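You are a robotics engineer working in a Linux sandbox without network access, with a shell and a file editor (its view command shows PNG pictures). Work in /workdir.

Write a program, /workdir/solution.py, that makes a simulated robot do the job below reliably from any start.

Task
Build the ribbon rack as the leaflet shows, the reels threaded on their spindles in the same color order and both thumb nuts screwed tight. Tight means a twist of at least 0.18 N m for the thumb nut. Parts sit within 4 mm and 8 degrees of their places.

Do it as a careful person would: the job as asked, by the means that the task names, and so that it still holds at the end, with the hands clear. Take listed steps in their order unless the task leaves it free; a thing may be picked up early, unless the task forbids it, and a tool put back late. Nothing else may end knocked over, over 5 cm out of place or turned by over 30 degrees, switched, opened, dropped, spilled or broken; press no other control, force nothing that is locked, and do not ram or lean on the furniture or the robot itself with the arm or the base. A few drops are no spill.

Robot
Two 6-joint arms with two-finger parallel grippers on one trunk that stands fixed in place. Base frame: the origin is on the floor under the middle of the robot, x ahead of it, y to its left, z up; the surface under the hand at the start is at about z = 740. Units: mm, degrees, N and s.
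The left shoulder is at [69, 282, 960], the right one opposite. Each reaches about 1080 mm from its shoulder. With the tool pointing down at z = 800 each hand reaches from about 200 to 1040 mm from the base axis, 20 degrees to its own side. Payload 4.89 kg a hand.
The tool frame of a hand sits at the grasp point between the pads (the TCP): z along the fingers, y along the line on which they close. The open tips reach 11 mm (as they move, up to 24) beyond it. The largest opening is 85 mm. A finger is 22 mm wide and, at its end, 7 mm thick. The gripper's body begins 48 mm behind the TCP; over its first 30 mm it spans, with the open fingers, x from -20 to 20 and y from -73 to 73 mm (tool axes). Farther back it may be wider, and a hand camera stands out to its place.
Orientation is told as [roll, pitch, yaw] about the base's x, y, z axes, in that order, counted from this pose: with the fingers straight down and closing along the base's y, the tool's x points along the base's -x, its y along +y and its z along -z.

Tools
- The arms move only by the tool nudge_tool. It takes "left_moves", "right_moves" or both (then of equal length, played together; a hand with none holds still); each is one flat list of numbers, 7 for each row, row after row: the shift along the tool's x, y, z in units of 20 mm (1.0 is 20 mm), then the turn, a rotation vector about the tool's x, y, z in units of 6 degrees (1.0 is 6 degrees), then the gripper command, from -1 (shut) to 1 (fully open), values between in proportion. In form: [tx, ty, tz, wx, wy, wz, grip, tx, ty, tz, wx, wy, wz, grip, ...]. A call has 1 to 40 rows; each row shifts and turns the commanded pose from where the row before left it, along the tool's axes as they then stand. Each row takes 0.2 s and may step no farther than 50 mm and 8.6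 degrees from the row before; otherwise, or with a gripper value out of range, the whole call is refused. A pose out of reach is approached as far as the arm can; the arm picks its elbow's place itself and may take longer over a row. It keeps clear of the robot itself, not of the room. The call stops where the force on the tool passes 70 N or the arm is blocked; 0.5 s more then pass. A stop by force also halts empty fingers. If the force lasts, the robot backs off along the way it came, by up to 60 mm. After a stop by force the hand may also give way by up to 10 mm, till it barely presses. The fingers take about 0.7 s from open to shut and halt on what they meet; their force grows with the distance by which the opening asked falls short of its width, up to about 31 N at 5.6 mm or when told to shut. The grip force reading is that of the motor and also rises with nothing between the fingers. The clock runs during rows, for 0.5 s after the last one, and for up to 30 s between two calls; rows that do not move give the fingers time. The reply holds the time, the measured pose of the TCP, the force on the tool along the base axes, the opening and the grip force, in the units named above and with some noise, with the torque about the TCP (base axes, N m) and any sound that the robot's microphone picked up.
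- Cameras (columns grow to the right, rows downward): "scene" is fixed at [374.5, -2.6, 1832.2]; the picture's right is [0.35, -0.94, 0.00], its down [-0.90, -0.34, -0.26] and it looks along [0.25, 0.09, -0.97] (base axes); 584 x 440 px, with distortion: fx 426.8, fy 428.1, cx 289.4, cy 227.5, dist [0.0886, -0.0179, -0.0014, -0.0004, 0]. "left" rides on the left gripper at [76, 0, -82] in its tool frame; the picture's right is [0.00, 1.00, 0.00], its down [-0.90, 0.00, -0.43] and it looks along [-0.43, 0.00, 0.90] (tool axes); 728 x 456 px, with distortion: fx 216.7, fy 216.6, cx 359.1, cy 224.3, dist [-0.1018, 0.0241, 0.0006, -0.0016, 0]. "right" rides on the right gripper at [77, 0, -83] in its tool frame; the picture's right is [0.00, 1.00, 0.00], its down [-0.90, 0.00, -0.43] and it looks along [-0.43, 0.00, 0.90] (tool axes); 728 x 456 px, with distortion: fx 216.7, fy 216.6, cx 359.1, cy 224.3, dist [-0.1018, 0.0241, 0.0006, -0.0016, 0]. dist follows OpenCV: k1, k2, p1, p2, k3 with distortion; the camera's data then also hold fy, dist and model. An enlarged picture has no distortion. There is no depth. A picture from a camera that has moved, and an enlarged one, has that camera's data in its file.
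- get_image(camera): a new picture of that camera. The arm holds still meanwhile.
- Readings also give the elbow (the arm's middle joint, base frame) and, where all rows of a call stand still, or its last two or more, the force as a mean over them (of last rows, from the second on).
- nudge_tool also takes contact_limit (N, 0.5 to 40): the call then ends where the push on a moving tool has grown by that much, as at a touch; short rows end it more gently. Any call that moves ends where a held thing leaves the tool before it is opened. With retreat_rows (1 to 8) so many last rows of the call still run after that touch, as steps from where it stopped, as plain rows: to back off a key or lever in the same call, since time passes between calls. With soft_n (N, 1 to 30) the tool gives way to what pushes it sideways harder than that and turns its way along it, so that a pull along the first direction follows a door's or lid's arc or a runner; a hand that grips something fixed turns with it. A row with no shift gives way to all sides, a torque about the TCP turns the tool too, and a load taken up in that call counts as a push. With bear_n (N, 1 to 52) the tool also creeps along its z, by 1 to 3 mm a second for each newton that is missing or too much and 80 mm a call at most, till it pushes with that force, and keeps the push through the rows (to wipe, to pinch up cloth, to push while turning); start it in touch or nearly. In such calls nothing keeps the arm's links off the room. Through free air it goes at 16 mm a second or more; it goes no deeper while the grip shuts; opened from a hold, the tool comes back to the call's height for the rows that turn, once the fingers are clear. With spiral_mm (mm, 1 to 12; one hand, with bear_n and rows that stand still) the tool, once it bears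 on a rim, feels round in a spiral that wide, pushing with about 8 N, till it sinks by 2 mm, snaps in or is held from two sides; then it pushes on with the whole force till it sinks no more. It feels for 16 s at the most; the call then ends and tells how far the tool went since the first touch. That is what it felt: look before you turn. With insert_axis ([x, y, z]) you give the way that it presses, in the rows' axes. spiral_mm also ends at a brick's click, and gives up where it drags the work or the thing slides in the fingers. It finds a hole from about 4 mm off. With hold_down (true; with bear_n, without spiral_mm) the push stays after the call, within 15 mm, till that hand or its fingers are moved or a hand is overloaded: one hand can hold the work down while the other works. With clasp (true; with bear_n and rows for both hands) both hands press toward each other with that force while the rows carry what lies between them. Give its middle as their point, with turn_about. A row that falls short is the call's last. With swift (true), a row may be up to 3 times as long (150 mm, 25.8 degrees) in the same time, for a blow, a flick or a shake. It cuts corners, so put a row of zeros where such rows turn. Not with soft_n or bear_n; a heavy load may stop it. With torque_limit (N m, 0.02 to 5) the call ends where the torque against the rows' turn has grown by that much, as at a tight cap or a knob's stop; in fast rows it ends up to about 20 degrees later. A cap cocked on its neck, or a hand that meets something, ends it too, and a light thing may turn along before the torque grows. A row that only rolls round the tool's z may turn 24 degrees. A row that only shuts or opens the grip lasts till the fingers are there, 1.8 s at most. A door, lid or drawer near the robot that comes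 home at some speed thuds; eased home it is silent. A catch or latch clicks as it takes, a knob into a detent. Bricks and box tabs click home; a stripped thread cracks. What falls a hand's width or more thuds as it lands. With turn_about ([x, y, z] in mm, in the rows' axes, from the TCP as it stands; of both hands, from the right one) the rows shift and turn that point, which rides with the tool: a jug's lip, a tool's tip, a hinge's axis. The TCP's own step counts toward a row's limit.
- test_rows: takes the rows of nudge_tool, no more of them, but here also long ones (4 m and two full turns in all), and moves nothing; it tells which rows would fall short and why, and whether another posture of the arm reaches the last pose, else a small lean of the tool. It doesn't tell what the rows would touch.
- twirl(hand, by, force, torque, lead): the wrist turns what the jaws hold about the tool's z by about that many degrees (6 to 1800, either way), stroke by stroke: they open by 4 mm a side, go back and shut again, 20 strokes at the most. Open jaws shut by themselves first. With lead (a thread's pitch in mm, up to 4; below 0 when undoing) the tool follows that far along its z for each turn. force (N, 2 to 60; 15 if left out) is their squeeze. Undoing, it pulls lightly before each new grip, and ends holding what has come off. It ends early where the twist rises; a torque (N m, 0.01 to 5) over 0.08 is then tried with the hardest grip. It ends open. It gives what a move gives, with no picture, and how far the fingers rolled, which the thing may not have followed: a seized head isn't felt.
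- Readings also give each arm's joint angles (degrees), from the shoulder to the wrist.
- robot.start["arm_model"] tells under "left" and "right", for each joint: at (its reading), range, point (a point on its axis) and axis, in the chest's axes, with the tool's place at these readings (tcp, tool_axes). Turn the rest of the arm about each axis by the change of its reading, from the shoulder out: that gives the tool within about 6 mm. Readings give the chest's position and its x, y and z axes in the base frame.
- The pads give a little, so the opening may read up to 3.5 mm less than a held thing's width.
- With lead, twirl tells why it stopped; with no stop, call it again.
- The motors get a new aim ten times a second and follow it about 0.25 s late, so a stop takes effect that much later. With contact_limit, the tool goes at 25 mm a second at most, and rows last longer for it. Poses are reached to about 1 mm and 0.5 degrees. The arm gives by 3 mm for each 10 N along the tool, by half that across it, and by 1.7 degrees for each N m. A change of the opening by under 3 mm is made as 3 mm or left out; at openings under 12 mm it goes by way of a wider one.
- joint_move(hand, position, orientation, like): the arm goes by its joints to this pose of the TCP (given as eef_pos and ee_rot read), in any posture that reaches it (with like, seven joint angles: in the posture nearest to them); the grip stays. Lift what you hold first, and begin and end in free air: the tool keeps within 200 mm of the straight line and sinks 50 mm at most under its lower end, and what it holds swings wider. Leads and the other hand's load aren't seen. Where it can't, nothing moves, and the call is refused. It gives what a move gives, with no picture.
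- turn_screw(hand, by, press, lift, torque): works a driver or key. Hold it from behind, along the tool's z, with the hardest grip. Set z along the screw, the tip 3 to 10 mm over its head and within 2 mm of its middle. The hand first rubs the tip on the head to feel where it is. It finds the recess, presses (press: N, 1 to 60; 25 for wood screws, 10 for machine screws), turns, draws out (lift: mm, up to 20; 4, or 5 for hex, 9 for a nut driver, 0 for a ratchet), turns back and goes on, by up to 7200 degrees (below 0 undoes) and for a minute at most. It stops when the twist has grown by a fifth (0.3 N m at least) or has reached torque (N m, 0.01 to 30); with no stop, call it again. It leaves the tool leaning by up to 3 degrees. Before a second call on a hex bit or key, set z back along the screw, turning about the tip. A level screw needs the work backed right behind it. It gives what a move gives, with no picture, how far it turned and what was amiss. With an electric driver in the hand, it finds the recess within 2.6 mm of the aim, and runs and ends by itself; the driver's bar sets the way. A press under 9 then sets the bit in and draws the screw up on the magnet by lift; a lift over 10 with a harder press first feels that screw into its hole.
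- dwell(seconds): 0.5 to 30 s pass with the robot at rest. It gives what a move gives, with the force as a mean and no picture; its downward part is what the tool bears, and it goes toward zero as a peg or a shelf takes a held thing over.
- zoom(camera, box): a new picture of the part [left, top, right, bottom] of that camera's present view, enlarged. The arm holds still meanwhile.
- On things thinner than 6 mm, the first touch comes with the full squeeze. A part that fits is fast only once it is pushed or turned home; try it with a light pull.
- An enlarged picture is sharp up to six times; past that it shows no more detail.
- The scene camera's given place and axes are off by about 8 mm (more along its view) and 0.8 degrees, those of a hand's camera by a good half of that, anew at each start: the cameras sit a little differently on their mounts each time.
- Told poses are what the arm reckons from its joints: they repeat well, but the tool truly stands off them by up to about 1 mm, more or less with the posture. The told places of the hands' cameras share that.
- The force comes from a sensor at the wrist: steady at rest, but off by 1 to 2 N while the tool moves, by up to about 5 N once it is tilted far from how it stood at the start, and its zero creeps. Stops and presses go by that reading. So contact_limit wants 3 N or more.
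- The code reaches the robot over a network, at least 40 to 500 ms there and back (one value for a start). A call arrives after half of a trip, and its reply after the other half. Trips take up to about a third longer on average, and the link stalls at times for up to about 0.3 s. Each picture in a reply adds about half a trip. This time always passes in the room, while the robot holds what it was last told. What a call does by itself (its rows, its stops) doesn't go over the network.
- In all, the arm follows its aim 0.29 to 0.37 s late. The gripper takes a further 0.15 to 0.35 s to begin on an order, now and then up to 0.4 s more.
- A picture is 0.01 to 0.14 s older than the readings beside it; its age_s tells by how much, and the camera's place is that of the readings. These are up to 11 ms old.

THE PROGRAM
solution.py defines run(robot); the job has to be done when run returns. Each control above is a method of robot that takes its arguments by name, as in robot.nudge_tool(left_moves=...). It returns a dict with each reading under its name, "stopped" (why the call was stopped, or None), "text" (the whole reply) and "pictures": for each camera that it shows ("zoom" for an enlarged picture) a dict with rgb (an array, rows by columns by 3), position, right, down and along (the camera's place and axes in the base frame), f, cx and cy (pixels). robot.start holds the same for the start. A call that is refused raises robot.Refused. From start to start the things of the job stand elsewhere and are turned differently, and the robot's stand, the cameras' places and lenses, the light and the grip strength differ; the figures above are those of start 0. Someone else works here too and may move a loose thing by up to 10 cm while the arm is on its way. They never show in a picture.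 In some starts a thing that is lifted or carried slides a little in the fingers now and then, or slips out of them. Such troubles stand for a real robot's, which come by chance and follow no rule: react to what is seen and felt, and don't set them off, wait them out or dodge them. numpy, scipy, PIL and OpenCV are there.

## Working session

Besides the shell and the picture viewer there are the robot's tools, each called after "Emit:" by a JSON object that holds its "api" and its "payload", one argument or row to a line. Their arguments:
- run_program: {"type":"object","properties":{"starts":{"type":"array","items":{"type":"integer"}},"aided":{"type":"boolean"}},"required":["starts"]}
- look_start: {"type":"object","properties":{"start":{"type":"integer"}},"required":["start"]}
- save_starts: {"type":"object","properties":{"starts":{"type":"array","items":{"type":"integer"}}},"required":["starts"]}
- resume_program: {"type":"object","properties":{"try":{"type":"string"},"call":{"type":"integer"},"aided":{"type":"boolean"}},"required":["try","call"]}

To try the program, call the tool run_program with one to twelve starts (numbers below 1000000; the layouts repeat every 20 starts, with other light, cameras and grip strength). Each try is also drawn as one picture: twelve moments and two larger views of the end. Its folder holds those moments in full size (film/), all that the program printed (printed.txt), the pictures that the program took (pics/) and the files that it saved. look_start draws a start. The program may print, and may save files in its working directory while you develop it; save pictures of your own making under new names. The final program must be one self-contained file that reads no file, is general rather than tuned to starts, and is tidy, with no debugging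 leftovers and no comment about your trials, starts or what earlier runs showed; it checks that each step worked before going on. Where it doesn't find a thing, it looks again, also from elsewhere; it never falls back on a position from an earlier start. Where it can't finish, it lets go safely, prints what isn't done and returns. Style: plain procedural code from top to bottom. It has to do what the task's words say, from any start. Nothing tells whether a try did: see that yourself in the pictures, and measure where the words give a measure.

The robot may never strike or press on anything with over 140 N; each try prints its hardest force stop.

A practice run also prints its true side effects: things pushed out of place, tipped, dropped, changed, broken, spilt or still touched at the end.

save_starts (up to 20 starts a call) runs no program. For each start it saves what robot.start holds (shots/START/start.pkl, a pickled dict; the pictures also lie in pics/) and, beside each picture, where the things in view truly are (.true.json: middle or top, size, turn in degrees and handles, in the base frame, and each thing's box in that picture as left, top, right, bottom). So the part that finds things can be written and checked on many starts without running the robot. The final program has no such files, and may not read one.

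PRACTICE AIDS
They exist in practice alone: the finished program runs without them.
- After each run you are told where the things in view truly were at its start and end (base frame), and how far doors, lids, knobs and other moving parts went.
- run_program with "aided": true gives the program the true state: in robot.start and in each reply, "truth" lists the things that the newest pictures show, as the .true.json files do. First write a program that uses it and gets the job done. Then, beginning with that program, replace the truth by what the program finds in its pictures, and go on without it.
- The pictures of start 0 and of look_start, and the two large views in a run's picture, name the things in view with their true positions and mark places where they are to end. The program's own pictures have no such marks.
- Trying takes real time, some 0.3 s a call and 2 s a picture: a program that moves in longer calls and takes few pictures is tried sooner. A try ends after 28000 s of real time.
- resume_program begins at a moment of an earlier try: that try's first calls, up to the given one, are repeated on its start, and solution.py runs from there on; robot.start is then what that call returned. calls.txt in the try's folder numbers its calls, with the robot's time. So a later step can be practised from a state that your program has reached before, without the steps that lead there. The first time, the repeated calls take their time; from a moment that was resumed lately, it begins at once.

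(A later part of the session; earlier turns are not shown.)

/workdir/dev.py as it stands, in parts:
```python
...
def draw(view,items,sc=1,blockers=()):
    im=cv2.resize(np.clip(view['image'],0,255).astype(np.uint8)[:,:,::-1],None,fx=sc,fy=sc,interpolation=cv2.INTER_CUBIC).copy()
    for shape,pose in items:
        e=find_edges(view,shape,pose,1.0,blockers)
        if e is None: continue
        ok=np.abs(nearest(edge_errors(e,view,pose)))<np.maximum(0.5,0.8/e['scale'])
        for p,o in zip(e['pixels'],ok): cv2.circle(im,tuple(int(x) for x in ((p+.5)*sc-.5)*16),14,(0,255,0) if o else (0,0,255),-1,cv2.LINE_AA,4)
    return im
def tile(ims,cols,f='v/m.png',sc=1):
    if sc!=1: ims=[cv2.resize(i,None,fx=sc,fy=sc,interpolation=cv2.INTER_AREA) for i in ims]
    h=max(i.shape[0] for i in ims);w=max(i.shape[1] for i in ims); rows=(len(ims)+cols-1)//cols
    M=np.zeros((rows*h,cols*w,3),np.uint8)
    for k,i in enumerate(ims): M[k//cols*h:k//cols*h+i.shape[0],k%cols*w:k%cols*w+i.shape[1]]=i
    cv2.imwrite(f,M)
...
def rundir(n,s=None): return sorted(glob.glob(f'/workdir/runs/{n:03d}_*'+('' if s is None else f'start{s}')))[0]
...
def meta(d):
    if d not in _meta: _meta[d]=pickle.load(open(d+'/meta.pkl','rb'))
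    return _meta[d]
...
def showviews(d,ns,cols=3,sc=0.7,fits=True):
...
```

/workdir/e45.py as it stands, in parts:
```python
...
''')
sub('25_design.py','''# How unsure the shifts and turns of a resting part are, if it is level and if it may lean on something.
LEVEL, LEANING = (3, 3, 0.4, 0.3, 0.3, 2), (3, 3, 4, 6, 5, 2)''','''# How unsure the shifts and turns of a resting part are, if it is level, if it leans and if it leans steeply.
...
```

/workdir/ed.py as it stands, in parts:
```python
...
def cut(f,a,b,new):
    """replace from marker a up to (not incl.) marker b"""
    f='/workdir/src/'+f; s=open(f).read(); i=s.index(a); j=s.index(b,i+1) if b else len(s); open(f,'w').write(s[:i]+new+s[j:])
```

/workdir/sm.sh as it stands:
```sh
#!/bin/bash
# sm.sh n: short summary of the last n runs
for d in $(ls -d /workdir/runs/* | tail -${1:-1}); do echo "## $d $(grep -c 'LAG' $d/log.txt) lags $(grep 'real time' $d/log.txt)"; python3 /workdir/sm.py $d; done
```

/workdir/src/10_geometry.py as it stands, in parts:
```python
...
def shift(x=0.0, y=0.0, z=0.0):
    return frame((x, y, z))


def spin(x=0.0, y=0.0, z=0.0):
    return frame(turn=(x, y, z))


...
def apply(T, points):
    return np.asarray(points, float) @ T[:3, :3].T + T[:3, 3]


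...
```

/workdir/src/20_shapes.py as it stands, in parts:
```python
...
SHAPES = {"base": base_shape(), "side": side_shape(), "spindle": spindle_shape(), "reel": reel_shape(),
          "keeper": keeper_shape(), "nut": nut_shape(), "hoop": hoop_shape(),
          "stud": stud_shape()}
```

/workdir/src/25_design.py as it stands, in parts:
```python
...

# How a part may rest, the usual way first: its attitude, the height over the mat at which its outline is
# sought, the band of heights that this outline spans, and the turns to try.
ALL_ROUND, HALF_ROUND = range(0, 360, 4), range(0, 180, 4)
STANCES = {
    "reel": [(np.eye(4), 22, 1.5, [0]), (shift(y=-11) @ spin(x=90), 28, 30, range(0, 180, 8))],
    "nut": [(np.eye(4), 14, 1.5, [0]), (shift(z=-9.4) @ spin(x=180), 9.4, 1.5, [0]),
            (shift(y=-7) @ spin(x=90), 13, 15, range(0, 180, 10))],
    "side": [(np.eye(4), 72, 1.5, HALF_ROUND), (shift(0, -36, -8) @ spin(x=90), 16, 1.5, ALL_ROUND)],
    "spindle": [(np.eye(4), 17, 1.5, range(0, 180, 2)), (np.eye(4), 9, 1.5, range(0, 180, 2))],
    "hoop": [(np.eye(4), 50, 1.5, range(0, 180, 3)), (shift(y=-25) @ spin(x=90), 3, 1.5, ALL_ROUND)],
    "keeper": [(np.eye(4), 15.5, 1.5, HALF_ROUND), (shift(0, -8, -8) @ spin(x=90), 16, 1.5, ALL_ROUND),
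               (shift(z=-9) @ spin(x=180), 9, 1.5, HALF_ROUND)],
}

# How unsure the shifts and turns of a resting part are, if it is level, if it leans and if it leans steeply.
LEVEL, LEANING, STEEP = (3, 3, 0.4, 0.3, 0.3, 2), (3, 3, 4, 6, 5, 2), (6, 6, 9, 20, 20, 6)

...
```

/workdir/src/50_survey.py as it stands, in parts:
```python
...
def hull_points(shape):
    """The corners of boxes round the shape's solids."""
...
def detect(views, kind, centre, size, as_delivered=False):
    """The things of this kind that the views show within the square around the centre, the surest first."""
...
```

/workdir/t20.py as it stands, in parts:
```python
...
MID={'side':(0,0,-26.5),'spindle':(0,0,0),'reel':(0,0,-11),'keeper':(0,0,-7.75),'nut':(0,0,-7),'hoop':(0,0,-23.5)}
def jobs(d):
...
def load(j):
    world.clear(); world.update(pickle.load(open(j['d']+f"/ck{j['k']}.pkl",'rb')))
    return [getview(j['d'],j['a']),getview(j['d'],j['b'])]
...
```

Emit:
{"api": "run_program", "payload": {
  "starts": [225,227,230,231,232,234],
  "aided": true
}}

```text
start 225: the program ran to its end; ended at 2454 s after 950 calls; force stops 0; side effects: none; picture: runs/039_start225/film.png
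truly, at the start (base frame, mm): rack base middle [735.0, -50.0, 759.0], turned -90.0 degrees; slotted side middle [775.0, 105.0, 793.0], turned -90.0 degrees; keeper strip middle [536.0, 90.0, 756.0], turned -11.0 degrees; slotted side middle [775.0, 165.0, 793.0], turned -90.0 degrees; keeper strip middle [560.0, 310.0, 752.0], turned -76.0 degrees; spindle middle [765.0, 286.0, 765.0], turned 90.0 degrees; ribbon reel middle [795.0, -333.0, 759.0], turned -105.0 degrees; ribbon reel middle [626.0, -194.0, 759.0], turned -101.0 degrees; ribbon reel middle [596.0, -435.0, 759.0], turned -69.0 degrees; ribbon reel middle [810.0, -198.0, 759.0], turned -103.0 degrees; spindle middle [765.0, 336.0, 765.0], turned 90.0 degrees; ribbon reel middle [542.0, -199.0, 759.0], turned 79.0 degrees; ribbon reel middle [798.0, -460.0, 759.0], turned -138.0 degrees; ribbon reel middle [723.0, -190.0, 759.0], turned -93.0 degrees; ribbon reel middle [714.0, -313.0, 759.0], turned -173.0 degrees; guide hoop middle [585.0, 135.0, 774.0], turned -90.0 degrees
truly, at the end (base frame, mm): rack base middle [735.0, -50.0, 759.0], turned -90.0 degrees; slotted side middle [748.0, -119.0, 797.0], turned -90.0 degrees; keeper strip middle [748.0, -118.0, 825.0], turned -90.0 degrees; slotted side middle [748.0, 19.0, 797.0], turned -90.0 degrees; ribbon reel middle [712.0, -4.0, 803.0], turned 180.0 degrees; ribbon reel middle [713.0, -26.0, 803.0], turned 180.0 degrees; ribbon reel middle [713.0, -76.0, 803.0], turned 0.0 degrees; ribbon reel middle [713.0, -98.0, 803.0], turned 0.0 degrees; guide hoop middle [585.0, 135.0, 774.0], turned -90.0 degrees; thumb nut middle [748.0, -119.0, 840.0], turned -172.0 degrees; leaflet middle [1117.0, -161.0, 873.0], turned -83.0 degrees; ribbon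 board middle [700.0, -50.0, 753.0], turned -90.0 degrees; teal t-shirt middle [1043.0, -522.0, 766.0], its own corners (two of the hem, then the upper outer ends) [[1094.0, -515.0, 749.0], [1075.0, -524.0, 746.0], [1005.0, -465.0, 745.0], [1127.0, -600.0, 745.0]], the middle of its top edge [995.0, -566.0, 746.0], 22% lying open; shirt basket middle [1045.0, -530.0, 770.0], turned -90.0 degrees
limit')
                                    ^^^^^^^^^^^^^^^^^^^^^^^^^^^^^^^
RuntimeError: dev limit

start 227: the program ran to its end; ended at 2341 s after 950 calls; force stops 0; side effects: none; picture: runs/039_start227/film.png
truly, at the start (base frame, mm): rack base middle [735.0, -50.0, 759.0], turned -90.0 degrees; slotted side middle [775.0, 105.0, 793.0], turned -90.0 degrees; keeper strip middle [567.0, 347.0, 756.0], turned 161.0 degrees; slotted side middle [775.0, 165.0, 793.0], turned -90.0 degrees; keeper strip middle [647.0, 228.0, 756.0], turned 170.0 degrees; spindle middle [765.0, 286.0, 765.0], turned 90.0 degrees; ribbon reel middle [844.0, -325.0, 759.0], turned -82.0 degrees; ribbon reel middle [565.0, -235.0, 759.0], turned 122.0 degrees; ribbon reel middle [654.0, -381.0, 759.0], turned -90.0 degrees; ribbon reel middle [800.0, -230.0, 759.0], turned -90.0 degrees; spindle middle [765.0, 336.0, 765.0], turned 90.0 degrees; ribbon reel middle [565.0, -372.0, 759.0], turned -137.0 degrees; ribbon reel middle [787.0, -440.0, 759.0], turned -24.0 degrees; ribbon reel middle [700.0, -230.0, 759.0], turned -90.0 degrees; ribbon reel middle [730.0, -334.0, 759.0], turned -95.0 degrees; guide hoop middle [585.0, 135.0, 774.0], turned -90.0 degrees
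truly, at the end (base frame, mm): rack base middle [735.0, -50.0, 759.0], turned -90.0 degrees; slotted side middle [749.0, 19.0, 797.0], turned -90.0 degrees; keeper strip middle [749.0, 19.0, 825.0], turned 90.0 degrees; slotted side middle [749.0, -119.0, 797.0], turned -90.0 degrees; keeper strip middle [749.0, -119.0, 825.0], turned 90.0 degrees; spindle middle [786.0, -53.0, 805.0], turned -180.0 degrees; ribbon reel middle [713.0, -5.0, 803.0], turned 180.0 degrees; ribbon reel middle [713.0, -27.0, 803.0], turned -1.0 degrees; ribbon reel middle [713.0, -77.0, 803.0], turned 0.0 degrees; ribbon reel middle [712.0, -99.0, 803.0], turned 0.0 degrees; spindle middle [713.0, -52.0, 805.0], turned 180.0 degrees; ribbon reel middle [786.0, -6.0, 803.0], turned -180.0 degrees; ribbon reel middle [785.0, -28.0, 803.0], turned 180.0 degrees; ribbon reel middle [786.0, -78.0, 803.0], turned 0.0 degrees; ribbon reel middle [786.0, -100.0, 803.0], turned 0.0 degrees; guide hoop middle [585.0, 135.0, 774.0], turned -90.0 degrees
limit')
                                    ^^^^^^^^^^^^^^^^^^^^^^^^^^^^^^^
RuntimeError: dev limit

start 230: the program ran to its end; ended at 1365 s after 538 calls; force stops 0; side effects: none; picture: runs/039_start230/film.png
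truly, at the start (base frame, mm): rack base middle [685.0, 0.0, 759.0], turned -90.0 degrees; slotted side middle [725.0, 155.0, 793.0], turned -90.0 degrees; keeper strip middle [489.0, 404.0, 752.0], turned 35.0 degrees; slotted side middle [725.0, 215.0, 793.0], turned -90.0 degrees; keeper strip middle [590.0, 216.0, 756.0], turned 179.0 degrees; spindle middle [715.0, 336.0, 765.0], turned 90.0 degrees; ribbon reel middle [770.0, -274.0, 759.0], turned -63.0 degrees; ribbon reel middle [536.0, -137.0, 759.0], turned -19.0 degrees; ribbon reel middle [533.0, -351.0, 759.0], turned 10.0 degrees; ribbon reel middle [750.0, -180.0, 759.0], turned -90.0 degrees; spindle middle [715.0, 386.0, 765.0], turned 90.0 degrees; ribbon reel middle [515.0, -252.0, 759.0], turned 174.0 degrees; ribbon reel middle [778.0, -427.0, 759.0], turned -128.0 degrees; ribbon reel middle [650.0, -180.0, 759.0], turned -90.0 degrees; ribbon reel middle [640.0, -382.0, 759.0], turned 118.0 degrees; guide hoop middle [535.0, 185.0, 774.0], turned -90.0 degrees
truly, at the end (base frame, mm): rack base middle [685.0, 0.0, 759.0], turned -90.0 degrees; slotted side middle [698.0, -69.0, 797.0], turned -90.0 degrees; keeper strip middle [698.0, 69.0, 825.0], turned 91.0 degrees; slotted side middle [698.0, 69.0, 797.0], turned -90.0 degrees; keeper strip middle [698.0, -69.0, 825.0], turned -89.0 degrees; spindle middle [734.0, 0.0, 805.0], turned 180.0 degrees; ribbon reel middle [663.0, 48.0, 803.0], turned 180.0 degrees; ribbon reel middle [663.0, 26.0, 803.0], turned 179.0 degrees; ribbon reel middle [662.0, -24.0, 803.0], turned 180.0 degrees; ribbon reel middle [662.0, -46.0, 803.0], turned 0.0 degrees; spindle middle [662.0, 1.0, 805.0], turned 180.0 degrees; ribbon reel middle [735.0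, 48.0, 803.0], turned 0.0 degrees; ribbon reel middle [734.0, 25.0, 803.0], turned 180.0 degrees; ribbon reel middle [733.0, -25.0, 803.0], turned 0.0 degrees; ribbon reel middle [734.0, -47.0, 803.0], turned 180.0 degrees; guide hoop middle [613.0, 1.0, 778.0], turned -90.0 degrees
The ribbon rack is built.

start 231: the program ran to its end; ended at 1382 s after 517 calls; force stops 0; side effects: none; picture: runs/039_start231/film.png
truly, at the start (base frame, mm): rack base middle [735.0, 0.0, 759.0], turned -90.0 degrees; slotted side middle [775.0, 155.0, 793.0], turned -90.0 degrees; keeper strip middle [575.0, 345.0, 756.0], turned 0.0 degrees; slotted side middle [775.0, 215.0, 793.0], turned -90.0 degrees; keeper strip middle [630.0, 345.0, 756.0], turned 0.0 degrees; spindle middle [765.0, 336.0, 765.0], turned 90.0 degrees; ribbon reel middle [896.0, -261.0, 751.0], turned -59.0 degrees; ribbon reel middle [553.0, -192.0, 759.0], turned 167.0 degrees; ribbon reel middle [597.0, -369.0, 759.0], turned 15.0 degrees; ribbon reel middle [786.0, -264.0, 759.0], turned -162.0 degrees; spindle middle [765.0, 386.0, 765.0], turned 90.0 degrees; ribbon reel middle [590.0, -65.0, 759.0], turned -156.0 degrees; ribbon reel middle [664.0, -283.0, 759.0], turned 30.0 degrees; ribbon reel middle [723.0, -165.0, 759.0], turned -5.0 degrees; ribbon reel middle [698.0, -395.0, 759.0], turned -34.0 degrees; guide hoop middle [585.0, 185.0, 774.0], turned -90.0 degrees
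truly, at the end (base frame, mm): rack base middle [735.0, 0.0, 759.0], turned -90.0 degrees; slotted side middle [748.0, -69.0, 797.0], turned -90.0 degrees; keeper strip middle [749.0, 70.0, 825.0], turned -88.0 degrees; slotted side middle [749.0, 69.0, 797.0], turned -90.0 degrees; keeper strip middle [748.0, -69.0, 825.0], turned -90.0 degrees; spindle middle [784.0, 1.0, 805.0], turned 180.0 degrees; ribbon reel middle [713.0, 49.0, 803.0], turned 180.0 degrees; ribbon reel middle [712.0, 27.0, 803.0], turned 0.0 degrees; ribbon reel middle [712.0, -24.0, 803.0], turned 180.0 degrees; ribbon reel middle [712.0, -46.0, 803.0], turned 0.0 degrees; spindle middle [712.0, 1.0, 805.0], turned 180.0 degrees; ribbon reel middle [785.0, 49.0, 803.0], turned 179.0 degrees; ribbon reel middle [785.0, 26.0, 803.0], turned -1.0 degrees; ribbon reel middle [784.0, -24.0, 803.0], turned 0.0 degrees; ribbon reel middle [784.0, -46.0, 803.0], turned 0.0 degrees; guide hoop middle [664.0, 0.0, 779.0], turned -90.0 degrees
The ribbon rack is built.

start 232: the program ran to its end; ended at 1284 s after 538 calls; force stops 0; side effects: none; picture: runs/039_start232/film.png
truly, at the start (base frame, mm): rack base middle [685.0, 50.0, 759.0], turned -90.0 degrees; slotted side middle [725.0, 205.0, 793.0], turned -90.0 degrees; keeper strip middle [479.0, 362.0, 752.0], turned 16.0 degrees; slotted side middle [725.0, 265.0, 793.0], turned -90.0 degrees; keeper strip middle [498.0, 201.0, 756.0], turned -167.0 degrees; spindle middle [715.0, 386.0, 765.0], turned 90.0 degrees; ribbon reel middle [821.0, -227.0, 758.0], turned -102.0 degrees; ribbon reel middle [492.0, -50.0, 759.0], turned -125.0 degrees; ribbon reel middle [595.0, -384.0, 758.0], turned -159.0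 degrees; ribbon reel middle [729.0, -107.0, 759.0], turned -177.0 degrees; spindle middle [715.0, 436.0, 765.0], turned 90.0 degrees; ribbon reel middle [510.0, -216.0, 759.0], turned 26.0 degrees; ribbon reel middle [749.0, -353.0, 759.0], turned -139.0 degrees; ribbon reel middle [650.0, -102.0, 759.0], turned 170.0 degrees; ribbon reel middle [661.0, -246.0, 759.0], turned 75.0 degrees; guide hoop middle [535.0, 235.0, 774.0], turned -90.0 degrees
truly, at the end (base frame, mm): rack base middle [685.0, 50.0, 759.0], turned -90.0 degrees; slotted side middle [699.0, 119.0, 797.0], turned -90.0 degrees; keeper strip middle [699.0, 120.0, 825.0], turned 90.0 degrees; slotted side middle [699.0, -19.0, 797.0], turned -90.0 degrees; keeper strip middle [699.0, -19.0, 825.0], turned 90.0 degrees; spindle middle [735.0, 51.0, 805.0], turned 180.0 degrees; ribbon reel middle [663.0, 100.0, 803.0], turned -180.0 degrees; ribbon reel middle [663.0, 78.0, 803.0], turned -180.0 degrees; ribbon reel middle [663.0, 28.0, 803.0], turned -180.0 degrees; ribbon reel middle [663.0, 6.0, 803.0], turned 0.0 degrees; spindle middle [663.0, 53.0, 805.0], turned -180.0 degrees; ribbon reel middle [735.0, 98.0, 803.0], turned 0.0 degrees; ribbon reel middle [735.0, 76.0, 803.0], turned 180.0 degrees; ribbon reel middle [735.0, 26.0, 803.0], turned 180.0 degrees; ribbon reel middle [734.0, 4.0, 803.0], turned 180.0 degrees; guide hoop middle [613.0, 51.0, 778.0], turned -90.0 degrees
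The ribbon rack is built.

start 234: the program ran to its end; ended at 1296 s after 526 calls; force stops 0; side effects: none; picture: runs/039_start234/film.png
truly, at the start (base frame, mm): rack base middle [685.0, -50.0, 759.0], turned -90.0 degrees; slotted side middle [725.0, 105.0, 793.0], turned -90.0 degrees; keeper strip middle [497.0, 292.0, 756.0], turned -177.0 degrees; slotted side middle [725.0, 165.0, 793.0], turned -90.0 degrees; keeper strip middle [588.0, 214.0, 756.0], turned -16.0 degrees; spindle middle [715.0, 286.0, 765.0], turned 90.0 degrees; ribbon reel middle [723.0, -319.0, 759.0], turned 139.0 degrees; ribbon reel middle [620.0, -311.0, 759.0], turned 61.0 degrees; ribbon reel middle [663.0, -472.0, 759.0], turned -4.0 degrees; ribbon reel middle [750.0, -230.0, 759.0], turned -90.0 degrees; spindle middle [715.0, 336.0, 765.0], turned 90.0 degrees; ribbon reel middle [532.0, -364.0, 759.0], turned -76.0 degrees; ribbon reel middle [777.0, -434.0, 759.0], turned -176.0 degrees; ribbon reel middle [481.0, 22.0, 758.0], turned 49.0 degrees; ribbon reel middle [608.0, -401.0, 759.0], turned -180.0 degrees; guide hoop middle [535.0, 135.0, 774.0], turned -90.0 degrees
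truly, at the end (base frame, mm): rack base middle [685.0, -50.0, 759.0], turned -90.0 degrees; slotted side middle [699.0, -119.0, 797.0], turned -90.0 degrees; keeper strip middle [699.0, 19.0, 825.0], turned -89.0 degrees; slotted side middle [699.0, 19.0, 797.0], turned -90.0 degrees; keeper strip middle [698.0, -119.0, 825.0], turned -90.0 degrees; spindle middle [663.0, -51.0, 805.0], turned 180.0 degrees; ribbon reel middle [663.0, -4.0, 803.0], turned 0.0 degrees; ribbon reel middle [663.0, -26.0, 803.0], turned 0.0 degrees; ribbon reel middle [663.0, -76.0, 803.0], turned 180.0 degrees; ribbon reel middle [662.0, -98.0, 803.0], turned 0.0 degrees; spindle middle [735.0, -50.0, 805.0], turned 180.0 degrees; ribbon reel middle [736.0, -3.0, 803.0], turned 180.0 degrees; ribbon reel middle [735.0, -25.0, 803.0], turned 180.0 degrees; ribbon reel middle [735.0, -75.0, 803.0], turned 0.0 degrees; ribbon reel middle [735.0, -97.0, 803.0], turned 0.0 degrees; guide hoop middle [613.0, -49.0, 778.0], turned -90.0 degrees
The ribbon rack is built.
```

```bash
cd /workdir && ./sm.sh 6 | cut -c1-2500
```

```text
## /workdir/runs/039_start225 16 lags [951 2453s] real time 2231.1956894397736
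0:are  | 40:side h16.62 h-0.11  | 71:side h-0.2  | 93:spindle h1.64  | 225:spindle h0.34  | 363:keeper h0.25  | 392:keeper h-0.39  | 423:nut h0.25 tw920 tw900 tw103T  | 458:nut 463:None(nut@530,182,762) 468:None(nut@525,183,762) 473:None(nut@525,183,762) S*3 485:None(nut@696,-38,841) 491:None(nut@759,-152,783) 496:None(nut@920,-231,761) S 505:None(nut@944,-243,761) 510:None(nut@962,-238,753) 515:None(nut@977,-244,753) S 522:None(nut@987,-251,753) 527:None(nut@750,-130,828) 532:None(nut@991,-240,761) S 539:None(nut@999,-242,753) 546:None(nut@959,-280,753) 551:None(nut@991,-258,761) S 558:None(nut@986,-49,761) 563:None(nut@998,-44,761) 568:None(nut@1014,-43,753) S 577:None(nut@1027,-46,761) 582:None(nut@1036,-42,761) 587:None(nut@1033,-43,761) S 597:None(nut@974,376,761) 602:None(nut@965,367,779) 607:None(nut@964,367,779) S 614:None(nut@964,367,779) 619:None(nut@986,-31,761) 624:None(nut@920,406,764) S 633:None(nut@966,-281,774) 638:None(nut@1028,-238,753) 643:None(nut@1029,-235,753) S 650:None(nut@1026,-236,761) 655:None(nut@1053,-299,753) 660:None(nut@1072,-287,753) S 668:None(nut@754,-23,770) 673:None(nut@677,-39,841) 678:None(nut@715,-50,840) S 686:None(nut@755,-130,828) 692:None(nut@590,172,753) 697:None(nut@1025,-254,761) S 704:None(nut@1040,-267,761) 709:None(nut@1086,-220,761) 714:None(nut@1058,-247,756) S 721:None(nut@1055,-253,761) 727:None(nut@740,-20,833) 732:None(nut@712,7,862) <<732 no nut was found>> 739:None(nut@526,182,762) 744:None(nut@525,183,762) 749:None(nut@525,183,762) 754:None(nut@964,367,780) 759:None(nut@964,367,778) S 766:None(nut@964,367,779) 771:None(nut@1043,-39,753) 776:None(nut@1000,-242,753) S 783:None(nut@1052,-252,761) 788:None(nut@696,-142,834) 793:None(nut@1026,-236,761) S 801:None(nut@729,-3,841) 806:None(nut@721,-51,834) 812:None(nut@1058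,-250,761) S 819:None(nut@1059,-251,753) 825:None(nut@1053,-77,761) 830:None(nut@1062,-37,753) S 837:None(nut@1059,-51,761) 842:None(nut@996,-261,753) 847:None(nut@739,-71,841) S 854:None(nut@724,-52,840) 859:None(nut@721,-50,841) 864:None(nut@694,-38,841) S 872:None(nut@1039,-244,761) 877:None(nut@1059,-285,756) 882:None(nut@1061,-276,757) S 891:None(nut@789,-51,833) 896:None(nut@789,-52,833) 901:None(nut@789,-52,841) S 909:None(nut@742,-6,835) 915:None(nut@1062,-76,753) 920:None(nut@1093,-220,756) S 927:None(nut@978,367,754) 932:None(nut@1067,-105,753) 937:None(nut@985,-235,756) S 944:None(nut@1066,-262,762)  | RuntimeError: dev limit
## /workdir/runs/039_start227 25 lags [951 2341s] real time 2181.776068687439
0:are  | 40:side h0.14  | 65:side h0.1  | 93:spindle h0.32  | 228:spindle <<327 the reel is no longer where it was>> 334:None(reel/green@801,-230,770) h0.21  | 379:keeper <<392 the keeper right hand>> 401:sight0.71 401:room0.9 <<403 the keeper is no longer where it was>> h-0.29  | 434:keeper h-0.25  | 463:nut h0.54 tw920 tw900 tw133T  | 501:nut 507:None(nut@530,-31,761) 514:None(nut@526,-31,762) 519:None(nut@526,-31,762) S*3 533:None(nut@761,-52,841) 539:None(nut@729,-52,840) 547:None(nut@788,-53,839) S 556:None(nut@752,-132,828) 562:None(nut@696,-40,833) 567:None(nut@706,-32,841) S 574:None(nut@722,-3,841) S 582:None(nut@1021,-178,756) 587:None(nut@1018,-179,760) 592:None(nut@1022,-179,753) S*2 603:None(nut@740,-153,783) S 610:None(nut@746,-133,828) 615:None(nut@970,370,766) 620:None(nut@965,366,779) S 627:None(nut@965,366,779) 632:None(nut@978,366,754) 637:None(nut@1006,-6,760) S 644:None(nut@1009,8,758) 649:None(nut@1009,28,760) 655:None(nut@1020,-100,761) S 662:None(nut@1021,-51,752) 667:None(nut@1011,-54,770) 672:None(nut@1019,-64,760) S 681:None(nut@1031,-62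,758) 689:None(nut@746,-23,783) 694:None(nut@739,-7,849) S 701:None(nut@588,108,752) 706:None(nut@732,-1,841) 714:None(nut@739,-74,841) S 721:None(nut@741,-81,841) 729:None(nut@740,-34,841) 735:None(nut@785,-54,839) S 742:None(nut@797,-55,783) 747:None(nut@794,-53,838) 752:None(nut@754,-35,854) <<752 no nut was found>> 760:None(nut@526,-31,761) 765:None(nut@526,-30,762) 770:None(nut@526,-30,761) 775:None(nut@965,366,779) 780:None(nut@727,-51,842) S 787:None(nut@965,366,780) 792:None(nut@791,-54,841) 797:None(nut@965,366,780) S 805:None(nut@732,-53,840) 811:None(nut@1035,-60,760) 816:None(nut@1018,-179,760) S 826:None(nut@1038,-60,756) 831:None(nut@1050,-54,752) 838:None(nut@705,-33,783) S 848:None(nut@752,-131,828) 853:None(nut@788,-152,752) 859:None(nut@750,-31,835) S 866:None(nut@695,-41,841) 871:None(nut@583,198,760) 876:None(nut@764,-155,783) S <<879 the right hand cannot look at [1021.  -46.  774.]>> 886:None(nut@526,-31,762) 891:None(nut@526,-30,762) 896:None(nut@526,-30,762) 901:None(nut@965,366,780) 906:None(nut@965,366,779) S 913:None(nut@965,366,780) 918:None(nut@728,-6,841) 924:None(nut@1031,-30,754) S 931:None(nut@1043,-85,760) 936:None(nut@1037,-42,760) <<936 the right hand cannot look at [1041.  -41.  760.]>> 944:None(nut@526,-30,762) 949:None(nut@526,-30,762)  | RuntimeError: dev limit
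## /workdir/runs/039_start230 9 lags [538 1365s] real time 1182.3786294460297
0:are  | 40:side h0.38  | 68:side h0.61  | 92:spindle 96:room0.2 <<161 the reel is no longer where it was>> 169:None(reel/pink@650,-180,770) h1.22  | 239:spindle h-0.13  | 374:keeper h0.02  | 400:keeper h-0.17  | 432:nut h0.03 tw920 tw900 tw106T  | 469:nut h0.03 tw920 tw900 tw82T  | 506:hoop h-1.39
## /workdir/runs/039_start231 11 lags [517 1382s] real time 1219.8127224445343
0:are  | 40:side h0.51  | 68:side h1.09  | 90:spindle 94:room0.5 h0.09  | 223:spindle h-0.12  | 359:keeper h-0.89  | 389:keeper h-0.03  | 419:nut 438:held(nut 0.99 TE146.2) h0.51 tw920 tw900 tw103T  | 453:nut h4.44 tw920 tw900 tw85T  | 487:hoop h0.66
## /workdir/runs/039_start232 9 lags [538 1284s] real time 1210.9055576324463
0:are  | 40:side h0.27  | 66:side h16.76 h15.94 h-0.23  | 104:spindle 108:room-0.6 h-1.47  | 237:spindle h-0.84  | 372:keeper 380:room-0.9 h-0.11  | 404:keeper h0.71  | 436:nut h0.33 tw920 tw900 tw81T  | 472:nut h0.9 tw920 tw900 tw104T  | 508:hoop h-1.15
## /workdir/runs/039_start234 8 lags [526 1296s] real time 1280.6630911827087
0:are  | 40:side h0.73  | 67:side h-0.13  | 91:spindle h0.3  | 219:spindle h0.28  | 351:keeper h0.71  | 387:keeper h-0.43  | 418:nut h0.72 tw920 tw900 tw103T  | 455:nut h0.76 tw920 tw900 tw104T  | 494:hoop 516:held(hoop 1.0 TE7.1) 518:held(hoop 1.0 TE6.3) h-2.72
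```

```bash
cd /workdir && cat dev.py && cat t20.py && grep -n "examine" runs/039_start225/log.txt | sed -n 14,20p | cut -c1-200; grep -n "examine" runs/039_start227/log.txt | sed -n 17,23p | cut -c1-200
```

```text
import glob,pickle,numpy as np,cv2
src=''.join(open(f).read() for f in sorted(glob.glob('/workdir/src/[0-8]*.py')))
exec(compile(src,'src','exec'))
np.set_printoptions(precision=2,suppress=True,linewidth=170)
def tool_of(r,h):
    T=np.eye(4); T[:3,:3]=Rotation.from_euler('xyz',r[h+'_ee_rot'],degrees=True).as_matrix()@np.diag([-1.,1,-1]); T[:3,3]=r[h+'_eef_pos']; return T
def told(pic):
    T=np.eye(4); T[:3,:3]=np.stack([pic['right'],pic['down'],pic['along']],1); u,_,v=np.linalg.svd(T[:3,:3]); T[:3,:3]=u@v; T[:3,3]=pic['position']; return T
def mkview(pic,r=None,h=None,corr=np.eye(4)):
    v=dict(image=cv2.GaussianBlur(pic['rgb'].astype(np.float32),(0,0),0.7),pose=told(pic)@corr,f=pic['f'],fy=pic.get('fy',pic['f']),cx=pic['cx'],cy=pic['cy'],dist=pic.get('dist',np.zeros(5)),blockers=[],rgb=pic['rgb'])
    if h: v['tool']=tool_of(r,h); v['blockers']=[(gripper_shape(r[h+'_finger_gap']),v['tool'])]; v['hand']=h
    return v
def load(f,corr=np.eye(4)):
    d=pickle.load(open(f,'rb')); return mkview(d['pic'],d['r'],d['hand'],corr)
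def draw(view,items,sc=1,blockers=()):
    im=cv2.resize(np.clip(view['image'],0,255).astype(np.uint8)[:,:,::-1],None,fx=sc,fy=sc,interpolation=cv2.INTER_CUBIC).copy()
    for shape,pose in items:
        e=find_edges(view,shape,pose,1.0,blockers)
        if e is None: continue
        ok=np.abs(nearest(edge_errors(e,view,pose)))<np.maximum(0.5,0.8/e['scale'])
        for p,o in zip(e['pixels'],ok): cv2.circle(im,tuple(int(x) for x in ((p+.5)*sc-.5)*16),14,(0,255,0) if o else (0,0,255),-1,cv2.LINE_AA,4)
    return im
def tile(ims,cols,f='v/m.png',sc=1):
    if sc!=1: ims=[cv2.resize(i,None,fx=sc,fy=sc,interpolation=cv2.INTER_AREA) for i in ims]
    h=max(i.shape[0] for i in ims);w=max(i.shape[1] for i in ims); rows=(len(ims)+cols-1)//cols
    M=np.zeros((rows*h,cols*w,3),np.uint8)
    for k,i in enumerate(ims): M[k//cols*h:k//cols*h+i.shape[0],k%cols*w:k%cols*w+i.shape[1]]=i
    cv2.imwrite(f,M)
def unproj(view,uv,z=None,x=None,y=None):
    d=view['pose'][:3,:3]@[(uv[0]-view['cx'])/view['f'],(uv[1]-view['cy'])/view['f'],1]; o=view['pose'][:3,3]
    k,val=(2,z) if z is not None else (0,x) if x is not None else (1,y)
    return o+d*(val-o[k])/d[k]
def six(q): return frame(q[:3],q[3:6])
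C11={'left':six([1.46,2.13,-0.08,-0.42,-0.12,0]),'right':six([2.19,-3.34,-9.05,0.14,0.02,0.31])}
def ortho(view,origin,u,v,w,h,res=0.15,grid=10):
    a=(np.arange(int(w/res))*res-w/2); b=(np.arange(int(h/res))*res-h/2)
    P=np.array(origin,float)+a[None,:,None]*np.array(u)+b[:,None,None]*np.array(v)
    im=np.clip(sample(view,project(view,P)),0,255).astype(np.uint8)[:,:,::-1].copy()
    for x in np.arange(-200,200,grid):
        i=int(round((x+w/2)/res)); j=int(round((x+h/2)/res))
        if 0<=i<im.shape[1]: im[::4,i]=(0,255,0); cv2.putText(im,str(x),(i+1,10),0,0.35,(0,0,255),1)
        if 0<=j<im.shape[0]: im[j,::4]=(0,255,0); cv2.putText(im,str(x),(0,j-1),0,0.35,(0,0,255),1)
    return im
def rundir(n,s=None): return sorted(glob.glob(f'/workdir/runs/{n:03d}_*'+('' if s is None else f'start{s}')))[0]
_meta={}
def meta(d):
    if d not in _meta: _meta[d]=pickle.load(open(d+'/meta.pkl','rb'))
    return _meta[d]
def getview(d,n):
    vs=[x for x in meta(d) if x[0]=='view' and x[1]>0]; k=[x[1] for x in vs].index(n); m=vs[k]; v=dict(m[2])
    fs=[f for f in sorted(glob.glob(f'{d}/pics/*.png'),key=lambda f:int(f.split('/')[-1].split('_')[0])) if not f.split('/')[-1].startswith('000')]
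    f=fs[k+len(fs)-len(vs)]
    v['image']=cv2.GaussianBlur(cv2.imread(f)[:,:,::-1].astype(np.float32),(0,0),0.7); v['blockers']=[(gripper_shape(m[3]),v['tool'])]; v['gap']=m[3]; v['n']=n
    return v
def label(im,t): cv2.putText(im,str(t),(4,20),0,0.7,(0,0,255),2); return im
def showviews(d,ns,cols=3,sc=0.7,fits=True):
    ims=[]
    for n in ns:
        dd,n=(n if isinstance(n,tuple) else (d,n))
        v=getview(dd,n); last={}
        for x in meta(dd):
            if fits and x[0]=='fit' and n in x[1]: last[x[2]]=max(last.get(x[2],(0,)),(x[5],pieces(x[2],x[4],x[7] if len(x)>7 else {})),key=lambda t:t[0])
        ims.append(label(draw(v,[p for l in last.values() if l[0] for p in l[1]]),n))
    tile(ims,cols,sc=sc)
def fitdims(builder,p0,views,pose,free6=(),reach=1.5,it=4):
    """fit shape dims p (and pose dofs) to views"""
    p=np.r_[p0,np.zeros(len(free6))].astype(float); n=len(p0)
    def P(p):
        s=np.zeros(6); s[list(free6)]=p[n:]; return pose@six(s)
    def cost(p,w):
        t=0;c=0
        for v in views:
            e=find_edges(v,builder(*p[:n]),P(p),reach)
            if e is None: continue
            er=nearest(edge_errors(e,v,P(p))); t+=np.exp(-(er/w)**2).sum(); c+=len(er)
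        return -t/c
    from scipy.optimize import minimize
    for w in (0.7,0.35):
        r=minimize(cost,p,args=(w,),method='Nelder-Mead',options=dict(initial_simplex=np.vstack([p,p+0.4*np.eye(len(p))]),xatol=0.02,fatol=1e-3,maxfev=500)); p=r.x
    return p,-r.fun,P(p)
# examine benchmark over aided runs
import re,sys,dev,time
from dev import *
from multiprocessing import Pool
NAMES={'side':'slotted side','spindle':'spindle','reel':'ribbon reel','keeper':'keeper strip','nut':'thumb nut','hoop':'guide hoop'}
MID={'side':(0,0,-26.5),'spindle':(0,0,0),'reel':(0,0,-11),'keeper':(0,0,-7.75),'nut':(0,0,-7),'hoop':(0,0,-23.5)}
def jobs(d):
    out=[]; k=0; dropped=False
    vs=[m for m in meta(d) if m[0]=='view' and m[1]>0]; ns=[m[1] for m in vs]; tr={m[1]:m[2] for m in meta(d) if m[0]=='truth'}
    for l in open(d+'/log.txt'):
        m=re.match(r'\[(\d+) .*=== step (\d+)',l)
        if m: k=int(m[2]); dropped=False
        if 'slipped' in l: dropped=True
        m=re.match(r'\[(\d+) \S+ examine \w+ (\w+)\S*@(-?\d+),(-?\d+),(-?\d+).*-> (.*)',l)
        if m:
            i=ns.index(int(m[1]))
            if vs[i][2]['f']<230: i-=1
            kind=m[2]; v=vs[i][2]; p=np.array([float(x) for x in m.groups()[2:5]])
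            a,b=vs[i][2],vs[i-1][2]
            # the point both views look at
            A=[np.eye(3)-np.outer(x['pose'][:3,2],x['pose'][:3,2]) for x in (a,b)]
            q=np.linalg.solve(A[0]+A[1],A[0]@a['pose'][:3,3]+A[1]@b['pose'][:3,3]) if kind in('side','hoop') else p-(0,0,8)
            T=[t for t in tr.get(ns[i],[]) if t['name']==NAMES[kind]]
            out.append(dict(d=d,k=k,a=ns[i],b=ns[i-1],kind=kind,p=p,res=m[6][:4],T=T,dropped=dropped,thr='x'))
    return out
def load(j):
    world.clear(); world.update(pickle.load(open(j['d']+f"/ck{j['k']}.pkl",'rb')))
    return [getview(j['d'],j['a']),getview(j['d'],j['b'])]
def classify(j):
    w=pickle.load(open(j['d']+f"/ck{j['k']}.pkl",'rb'))
    built=[(w['base']@pl)[:3,3] for kk,pl,r in w['built'].values() if kk==j['kind']]
    T=[t for t in j['T'] if np.linalg.norm(np.array(t['centre'][:2])-j['p'][:2])<(40 if j['kind'] in('side','hoop') else 25) and not any(np.linalg.norm(b[:2]-t['centre'][:2])<6 for b in built) and not (j['kind']=='reel' and abs(t['centre'][2]-803)<2)]
    j['true']=T[0] if T else None
def go(j):
    views=load(j); kind=j['kind']; p=j['p'].copy(); size=np.ptp(hull_points(SHAPES[kind]),axis=0).max(); t0=time.time()
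    f=next((f for f in (detect(o,kind,p,25+0.5*size) for o in (views,views[::-1])) if f and f[0]['share']>0.72),[])
    r='-'; err=None
    if f:
        x=f[0]; r=f"{x['share']:.2f} {x['pose'][:3,3].round().astype(int)} t{np.degrees(np.arccos(min(1,x['pose'][2,2]))):.0f}"
        if j['T']: err=min(np.linalg.norm(apply(x['pose'],MID[kind])-t['centre']) for t in j['T']); r+=f' err {err:.1f}'
    return j,r,err,time.time()-t0
def all_jobs():
    J=[j for d in sorted(glob.glob('/workdir/runs/03[1238]*')) for j in jobs(d)]
    for j in J: classify(j)
    J=[j for j in J if not (j['d'].endswith('038_start214') and j['a']>660) and not (j['d'].endswith('038_start213') and j['a']>668)]
    pos=[j for j in J if j['dropped'] and (j['true'] or j['kind']=='nut' and j['res']!='None')]
    seen=set(); P=[]
    for j in pos:
        key=(j['d'],j['kind'],tuple(np.round(np.array(j['true']['centre'] if j['true'] else j['p'])/12)))
        if key not in seen: seen.add(key); P.append(j)
    neg=[j for j in J if j['dropped'] and not j['true'] and j not in pos] if 0 else [j for j in J if j['dropped'] and not j['true'] and not any(j is x for x in pos)]
    rng=np.random.default_rng(0); N=[j for j in neg if j['res']!='None']+[neg[i] for i in rng.permutation(len(neg))[:45]]
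    return P,N
if __name__=='__main__':
    try: P,N=pickle.load(open('jobs20.pkl','rb'))
    except: P,N=all_jobs(); pickle.dump((P,N),open('jobs20.pkl','wb'))
    print(len(P),len(N)); tt=0
    with Pool(2) as pool:
        for tag,J in (('P',P),('N',N)):
            if tag not in sys.argv[1]: continue
            ok=0
            for j,r,err,t in pool.imap(go,J):
                tt+=t; good=(err is not None and err<2.5) or (tag=='N' and r=='-'); ok+=good
                if not good or (tag=='P' and float(r.split()[0])<0.8): print(tag,j['d'][-12:].replace('_start','/'),j['a'],j['kind'],j['p'].astype(int),j['res'],j['true'] and (j['true']['centre'],j['true']['tilt']),'|',r)
            print(tag,ok,len(J),'time',round(tt))
176:[396 838s] examine left keeper@560,313,755 t0 0.79 -> ('keeper@559,310,760 t7 0.85', 0.9, 'TE', '[0.1 0.5 0.6]')
190:[427 899s] examine left nut@741,222,762 t0 0.90 -> ('nut@741,223,762 t0 0.95', 1.0)
207:[463 1121s] examine left nut@530,182,762 t0 0.68 -> None
208:[468 1132s] examine left nut@525,183,762 t0 0.79 -> None
209:[473 1143s] examine left nut@525,183,762 t0 0.82 -> None
213:[485 1180s] examine left nut@696,-38,841 t90 0.51 -> None
214:[491 1209s] examine right nut@759,-152,783 t90 0.54 -> None
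196:[438 836s] examine left keeper@567,346,763 t0 0.90 -> ('keeper@568,347,763 t0 0.93', 0.99, 'TE', '[ 0.9  0.1 -0.3]')
210:[469 897s] examine right nut@551,154,762 t0 0.74 -> ('nut@552,155,762 t0 0.96', 1.0)
228:[507 1116s] examine left nut@530,-31,761 t0 0.72 -> None
231:[514 1131s] examine left nut@526,-31,762 t0 0.69 -> None
232:[519 1144s] examine left nut@526,-31,762 t0 0.75 -> None
236:[533 1191s] examine right nut@761,-52,841 t90 0.57 -> None
237:[539 1213s] examine left nut@729,-52,840 t99 0.74 -> None
```

```bash
cd /workdir && cat > t21.py <<'E'
from dev import *
a,b=rundir(39,225),rundir(39,227)
for d in (a,b): print([(m[1],round(m[2]['f'])) for m in meta(d) if m[0]=='view' and 458<m[1]<522])
showviews(a,[(a,465),(a,467),(a,468),(b,511),(b,513),(b,514)],3,0.7)
E
python3 t21.py
```

```text
[(460, 1211), (462, 1211), (463, 217), (465, 1211), (467, 1211), (468, 217), (470, 1211), (472, 1211), (473, 217), (475, 217), (477, 217), (480, 217), (482, 987), (484, 952), (485, 217), (488, 1160), (490, 1220), (491, 217), (493, 1220), (495, 1158), (496, 217), (498, 217), (500, 1199), (504, 1158), (505, 217), (507, 1217), (509, 1219), (510, 217), (512, 1216), (514, 1203), (515, 217), (517, 217), (519, 1216), (521, 1219)]
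[(461, 489), (463, 508), (467, 1216), (469, 1216), (471, 1276), (477, 514), (479, 1133), (481, 1185), (484, 1268), (486, 1268), (499, 1194), (501, 1216), (504, 1174), (506, 1204), (507, 217), (511, 1192), (513, 1208), (514, 217), (516, 1192), (518, 1206), (519, 217), (521, 217)]
```

View /workdir/v/m.png

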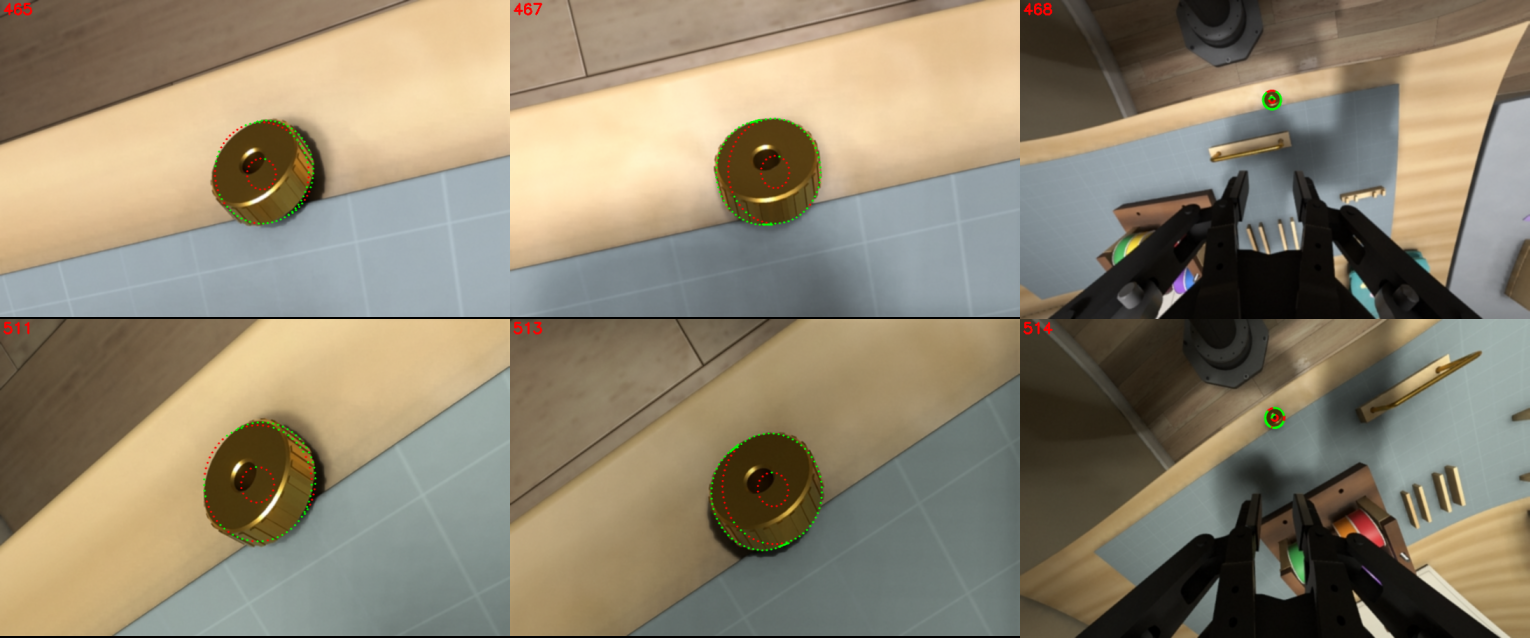

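```bash
cd /workdir && cat ed.py && cat > t22.py <<'E'
# hard cases: all candidates per case
import sys,time
from t20 import *
C=[(39,225,8,467,465,'nut',(525,183,762)),(39,227,8,513,511,'nut',(526,-31,762)),(39,227,8,506,504,'nut',(530,-31,761)),(39,225,8,462,460,'nut',(530,182,762))]
for n,s,a in ((38,205,645),(38,205,694),(38,214,524),(38,211,174),(38,213,626)):
    j=[j for j in jobs(rundir(n,s)) if j['a']==a][0]; C.append((n,s,j['k'],a,j['b'],j['kind'],tuple(j['p']),[(t['centre'],t['tilt']) for t in j['T'] if np.linalg.norm(np.array(t['centre'][:2])-j['p'][:2])<50]))
def go2(c):
    n,s,k,a,b,kind,p=c[:7]; views=load(dict(d=rundir(n,s),k=k,a=a,b=b)); p=np.array(p,float); size=np.ptp(hull_points(SHAPES[kind]),axis=0).max(); t0=time.time()
    out=[]; best=None
    for o in (views,views[::-1]):
        f=detect(o,kind,p,25+0.5*size); best=best or (f[0] if f else None)
        out.append([f"{x['share']:.2f}/{x['score']:.2f} {apply(x['pose'],MID[kind]).round().astype(int)} t{np.degrees(np.arccos(min(1,x['pose'][2,2]))):.0f}" for x in f[:3]])
    return c,out,time.time()-t0,[draw(v,[(SHAPES[kind],best['pose'])] if best else []) for v in views]
if __name__=='__main__':
    sel=[int(x) for x in sys.argv[1:]] or range(len(C)); ims=[]
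    with Pool(2) as pool:
        for c,out,t,im in pool.imap(go2,[C[i] for i in sel]): print(c[:6],c[7:],f'{t:.0f}s'); print('   ',out[0]); print('   ',out[1]); ims+=im
    tile(ims,4,sc=0.5)
E
python3 t22.py
```

```text
def sub(f,a,b):
    f='/workdir/src/'+f; s=open(f).read(); assert s.count(a)>=1,(f,a); open(f,'w').write(s.replace(a,b,1))
def cut(f,a,b,new):
    """replace from marker a up to (not incl.) marker b"""
    f='/workdir/src/'+f; s=open(f).read(); i=s.index(a); j=s.index(b,i+1) if b else len(s); open(f,'w').write(s[:i]+new+s[j:])
(39, 225, 8, 467, 465, 'nut') () 4s
    ['0.59/0.68 [526 184 755] t180', '0.65/0.67 [526 185 747] t0', '0.53/0.51 [524 183 753] t90']
    ['0.59/0.59 [526 184 755] t180', '0.63/0.58 [526 184 755] t0', '0.54/0.47 [524 183 753] t90']
(39, 227, 8, 513, 511, 'nut') () 3s
    ['0.62/0.67 [527 -30 754] t180', '0.64/0.65 [526 -30 749] t17']
    ['0.61/0.61 [527 -30 754] t180', '0.64/0.59 [526 -31 747] t0']
(39, 227, 8, 506, 504, 'nut') () 4s
    ['0.65/0.66 [526 -31 748] t19', '0.58/0.64 [526 -30 754] t180', '0.54/0.53 [525 -30 753] t90']
    ['0.67/0.61 [526 -31 749] t20', '0.56/0.57 [526 -30 754] t180', '0.52/0.48 [525 -27 761] t90']
(39, 225, 8, 462, 460, 'nut') () 4s
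    ['0.61/0.69 [525 184 755] t180', '0.68/0.69 [525 185 747] t0', '0.52/0.51 [524 183 753] t90']
    ['0.68/0.62 [525 185 747] t0', '0.60/0.59 [525 184 755] t180', '0.62/0.54 [525 183 752] t32']
(38, 205, 7, 645, 643, 'nut') ([],) 1s
    ['0.89/0.88 [ 604 -236  751] t1']
    ['1.00/0.94 [ 604 -236  754] t180', '0.87/0.81 [ 603 -236  751] t3', '0.70/0.63 [ 604 -236  760] t90']
(38, 205, 7, 694, 692, 'nut') ([],) 1s
    ['0.84/0.85 [ 604 -239  751] t2']
    ['0.98/0.92 [ 604 -239  754] t180', '0.86/0.80 [ 604 -239  751] t2', '0.66/0.59 [ 604 -240  756] t40']
(38, 214, 6, 524, 522, 'keeper') ([([831.0, 12.0, 763.0], 172)],) 18s
    ['0.88/0.81 [832  12 756] t8', '0.90/0.80 [831  12 762] t172', '0.66/0.58 [859  15 759] t7']
    ['0.90/0.80 [831  12 763] t173', '0.87/0.78 [832  12 756] t8', '0.84/0.70 [832  12 756] t8']
(38, 211, 3, 174, 172, 'reel') ([([632.0, -86.0, 773.0], 33)],) 3s
    ['0.54/0.57 [628 -88 759] t0']
    []
(38, 213, 9, 626, 624, 'hoop') ([([624.0, 81.0, 765.0], 90)],) 5s
    []
    []
```

```bash
cd /workdir && cat > e46.py <<'E'
from ed import *
cut('25_design.py','# How a part may rest','# How unsure the shifts','''# How a part may rest, the usual way first: its attitude, the height over the mat at which its outline is
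# sought, the band of heights that this outline spans, and the turns to try.
ALL_ROUND, HALF_ROUND, COARSELY = range(0, 360, 4), range(0, 180, 4), range(0, 360, 30)
STANCES = {
    "reel": [(np.eye(4), 22, 1.5, [0]), (shift(y=-11) @ spin(x=90), 28, 30, range(0, 180, 8)),
             (spin(x=28), 32, 20, COARSELY)],
    "nut": [(np.eye(4), 14, 1.5, [0]), (shift(z=-9.4) @ spin(x=180), 9.4, 1.5, [0]),
            (shift(y=-7) @ spin(x=90), 13, 15, range(0, 180, 10)), (spin(x=25), 12, 20, COARSELY)],
    "side": [(np.eye(4), 72, 1.5, HALF_ROUND), (shift(0, -36, -8) @ spin(x=90), 16, 1.5, ALL_ROUND)],
    "spindle": [(np.eye(4), 17, 1.5, range(0, 180, 2)), (np.eye(4), 9, 1.5, range(0, 180, 2))],
    "hoop": [(np.eye(4), 50, 1.5, range(0, 180, 3)), (shift(y=-25) @ spin(x=90), 3, 1.5, ALL_ROUND)],
    "keeper": [(np.eye(4), 15.5, 1.5, HALF_ROUND), (shift(0, -8, -8) @ spin(x=90), 16, 1.5, ALL_ROUND),
               (shift(z=-9) @ spin(x=180), 9, 1.5, HALF_ROUND)],
}

''')
E
python3 e46.py && python3 t22.py 0 1 2 3 7 8
```

```text
(39, 225, 8, 467, 465, 'nut') () 4s
    ['0.92/0.88 [527 183 751] t38', '0.59/0.68 [526 184 755] t180', '0.65/0.67 [526 185 747] t0']
    ['0.92/0.83 [527 183 751] t38', '0.59/0.59 [526 184 755] t180', '0.63/0.58 [526 184 755] t0']
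(39, 227, 8, 513, 511, 'nut') () 4s
    ['0.82/0.79 [527 -30 750] t25', '0.62/0.67 [527 -30 754] t180', '0.64/0.65 [526 -30 749] t17']
    ['0.66/0.64 [526 -30 749] t19', '0.61/0.61 [527 -30 754] t180', '0.64/0.59 [526 -31 747] t0']
(39, 227, 8, 506, 504, 'nut') () 4s
    ['0.82/0.79 [527 -30 750] t25', '0.65/0.66 [526 -31 748] t19', '0.58/0.64 [526 -30 754] t180']
    ['0.65/0.63 [526 -31 752] t25', '0.67/0.61 [526 -31 749] t20', '0.56/0.57 [526 -30 754] t180']
(39, 225, 8, 462, 460, 'nut') () 5s
    ['0.93/0.88 [526 183 750] t34', '0.61/0.69 [525 184 755] t180', '0.68/0.69 [525 185 747] t0']
    ['0.66/0.63 [526 183 751] t25', '0.68/0.62 [525 185 747] t0', '0.60/0.59 [525 184 755] t180']
(38, 211, 3, 174, 172, 'reel') ([([632.0, -86.0, 773.0], 33)],) 5s
    ['1.05/1.00 [632 -86 773] t33', '1.02/0.90 [632 -86 773] t33', '0.54/0.57 [628 -88 759] t0']
    ['1.05/0.96 [632 -86 773] t33']
(38, 213, 9, 626, 624, 'hoop') ([([624.0, 81.0, 765.0], 90)],) 5s
    []
    []
```

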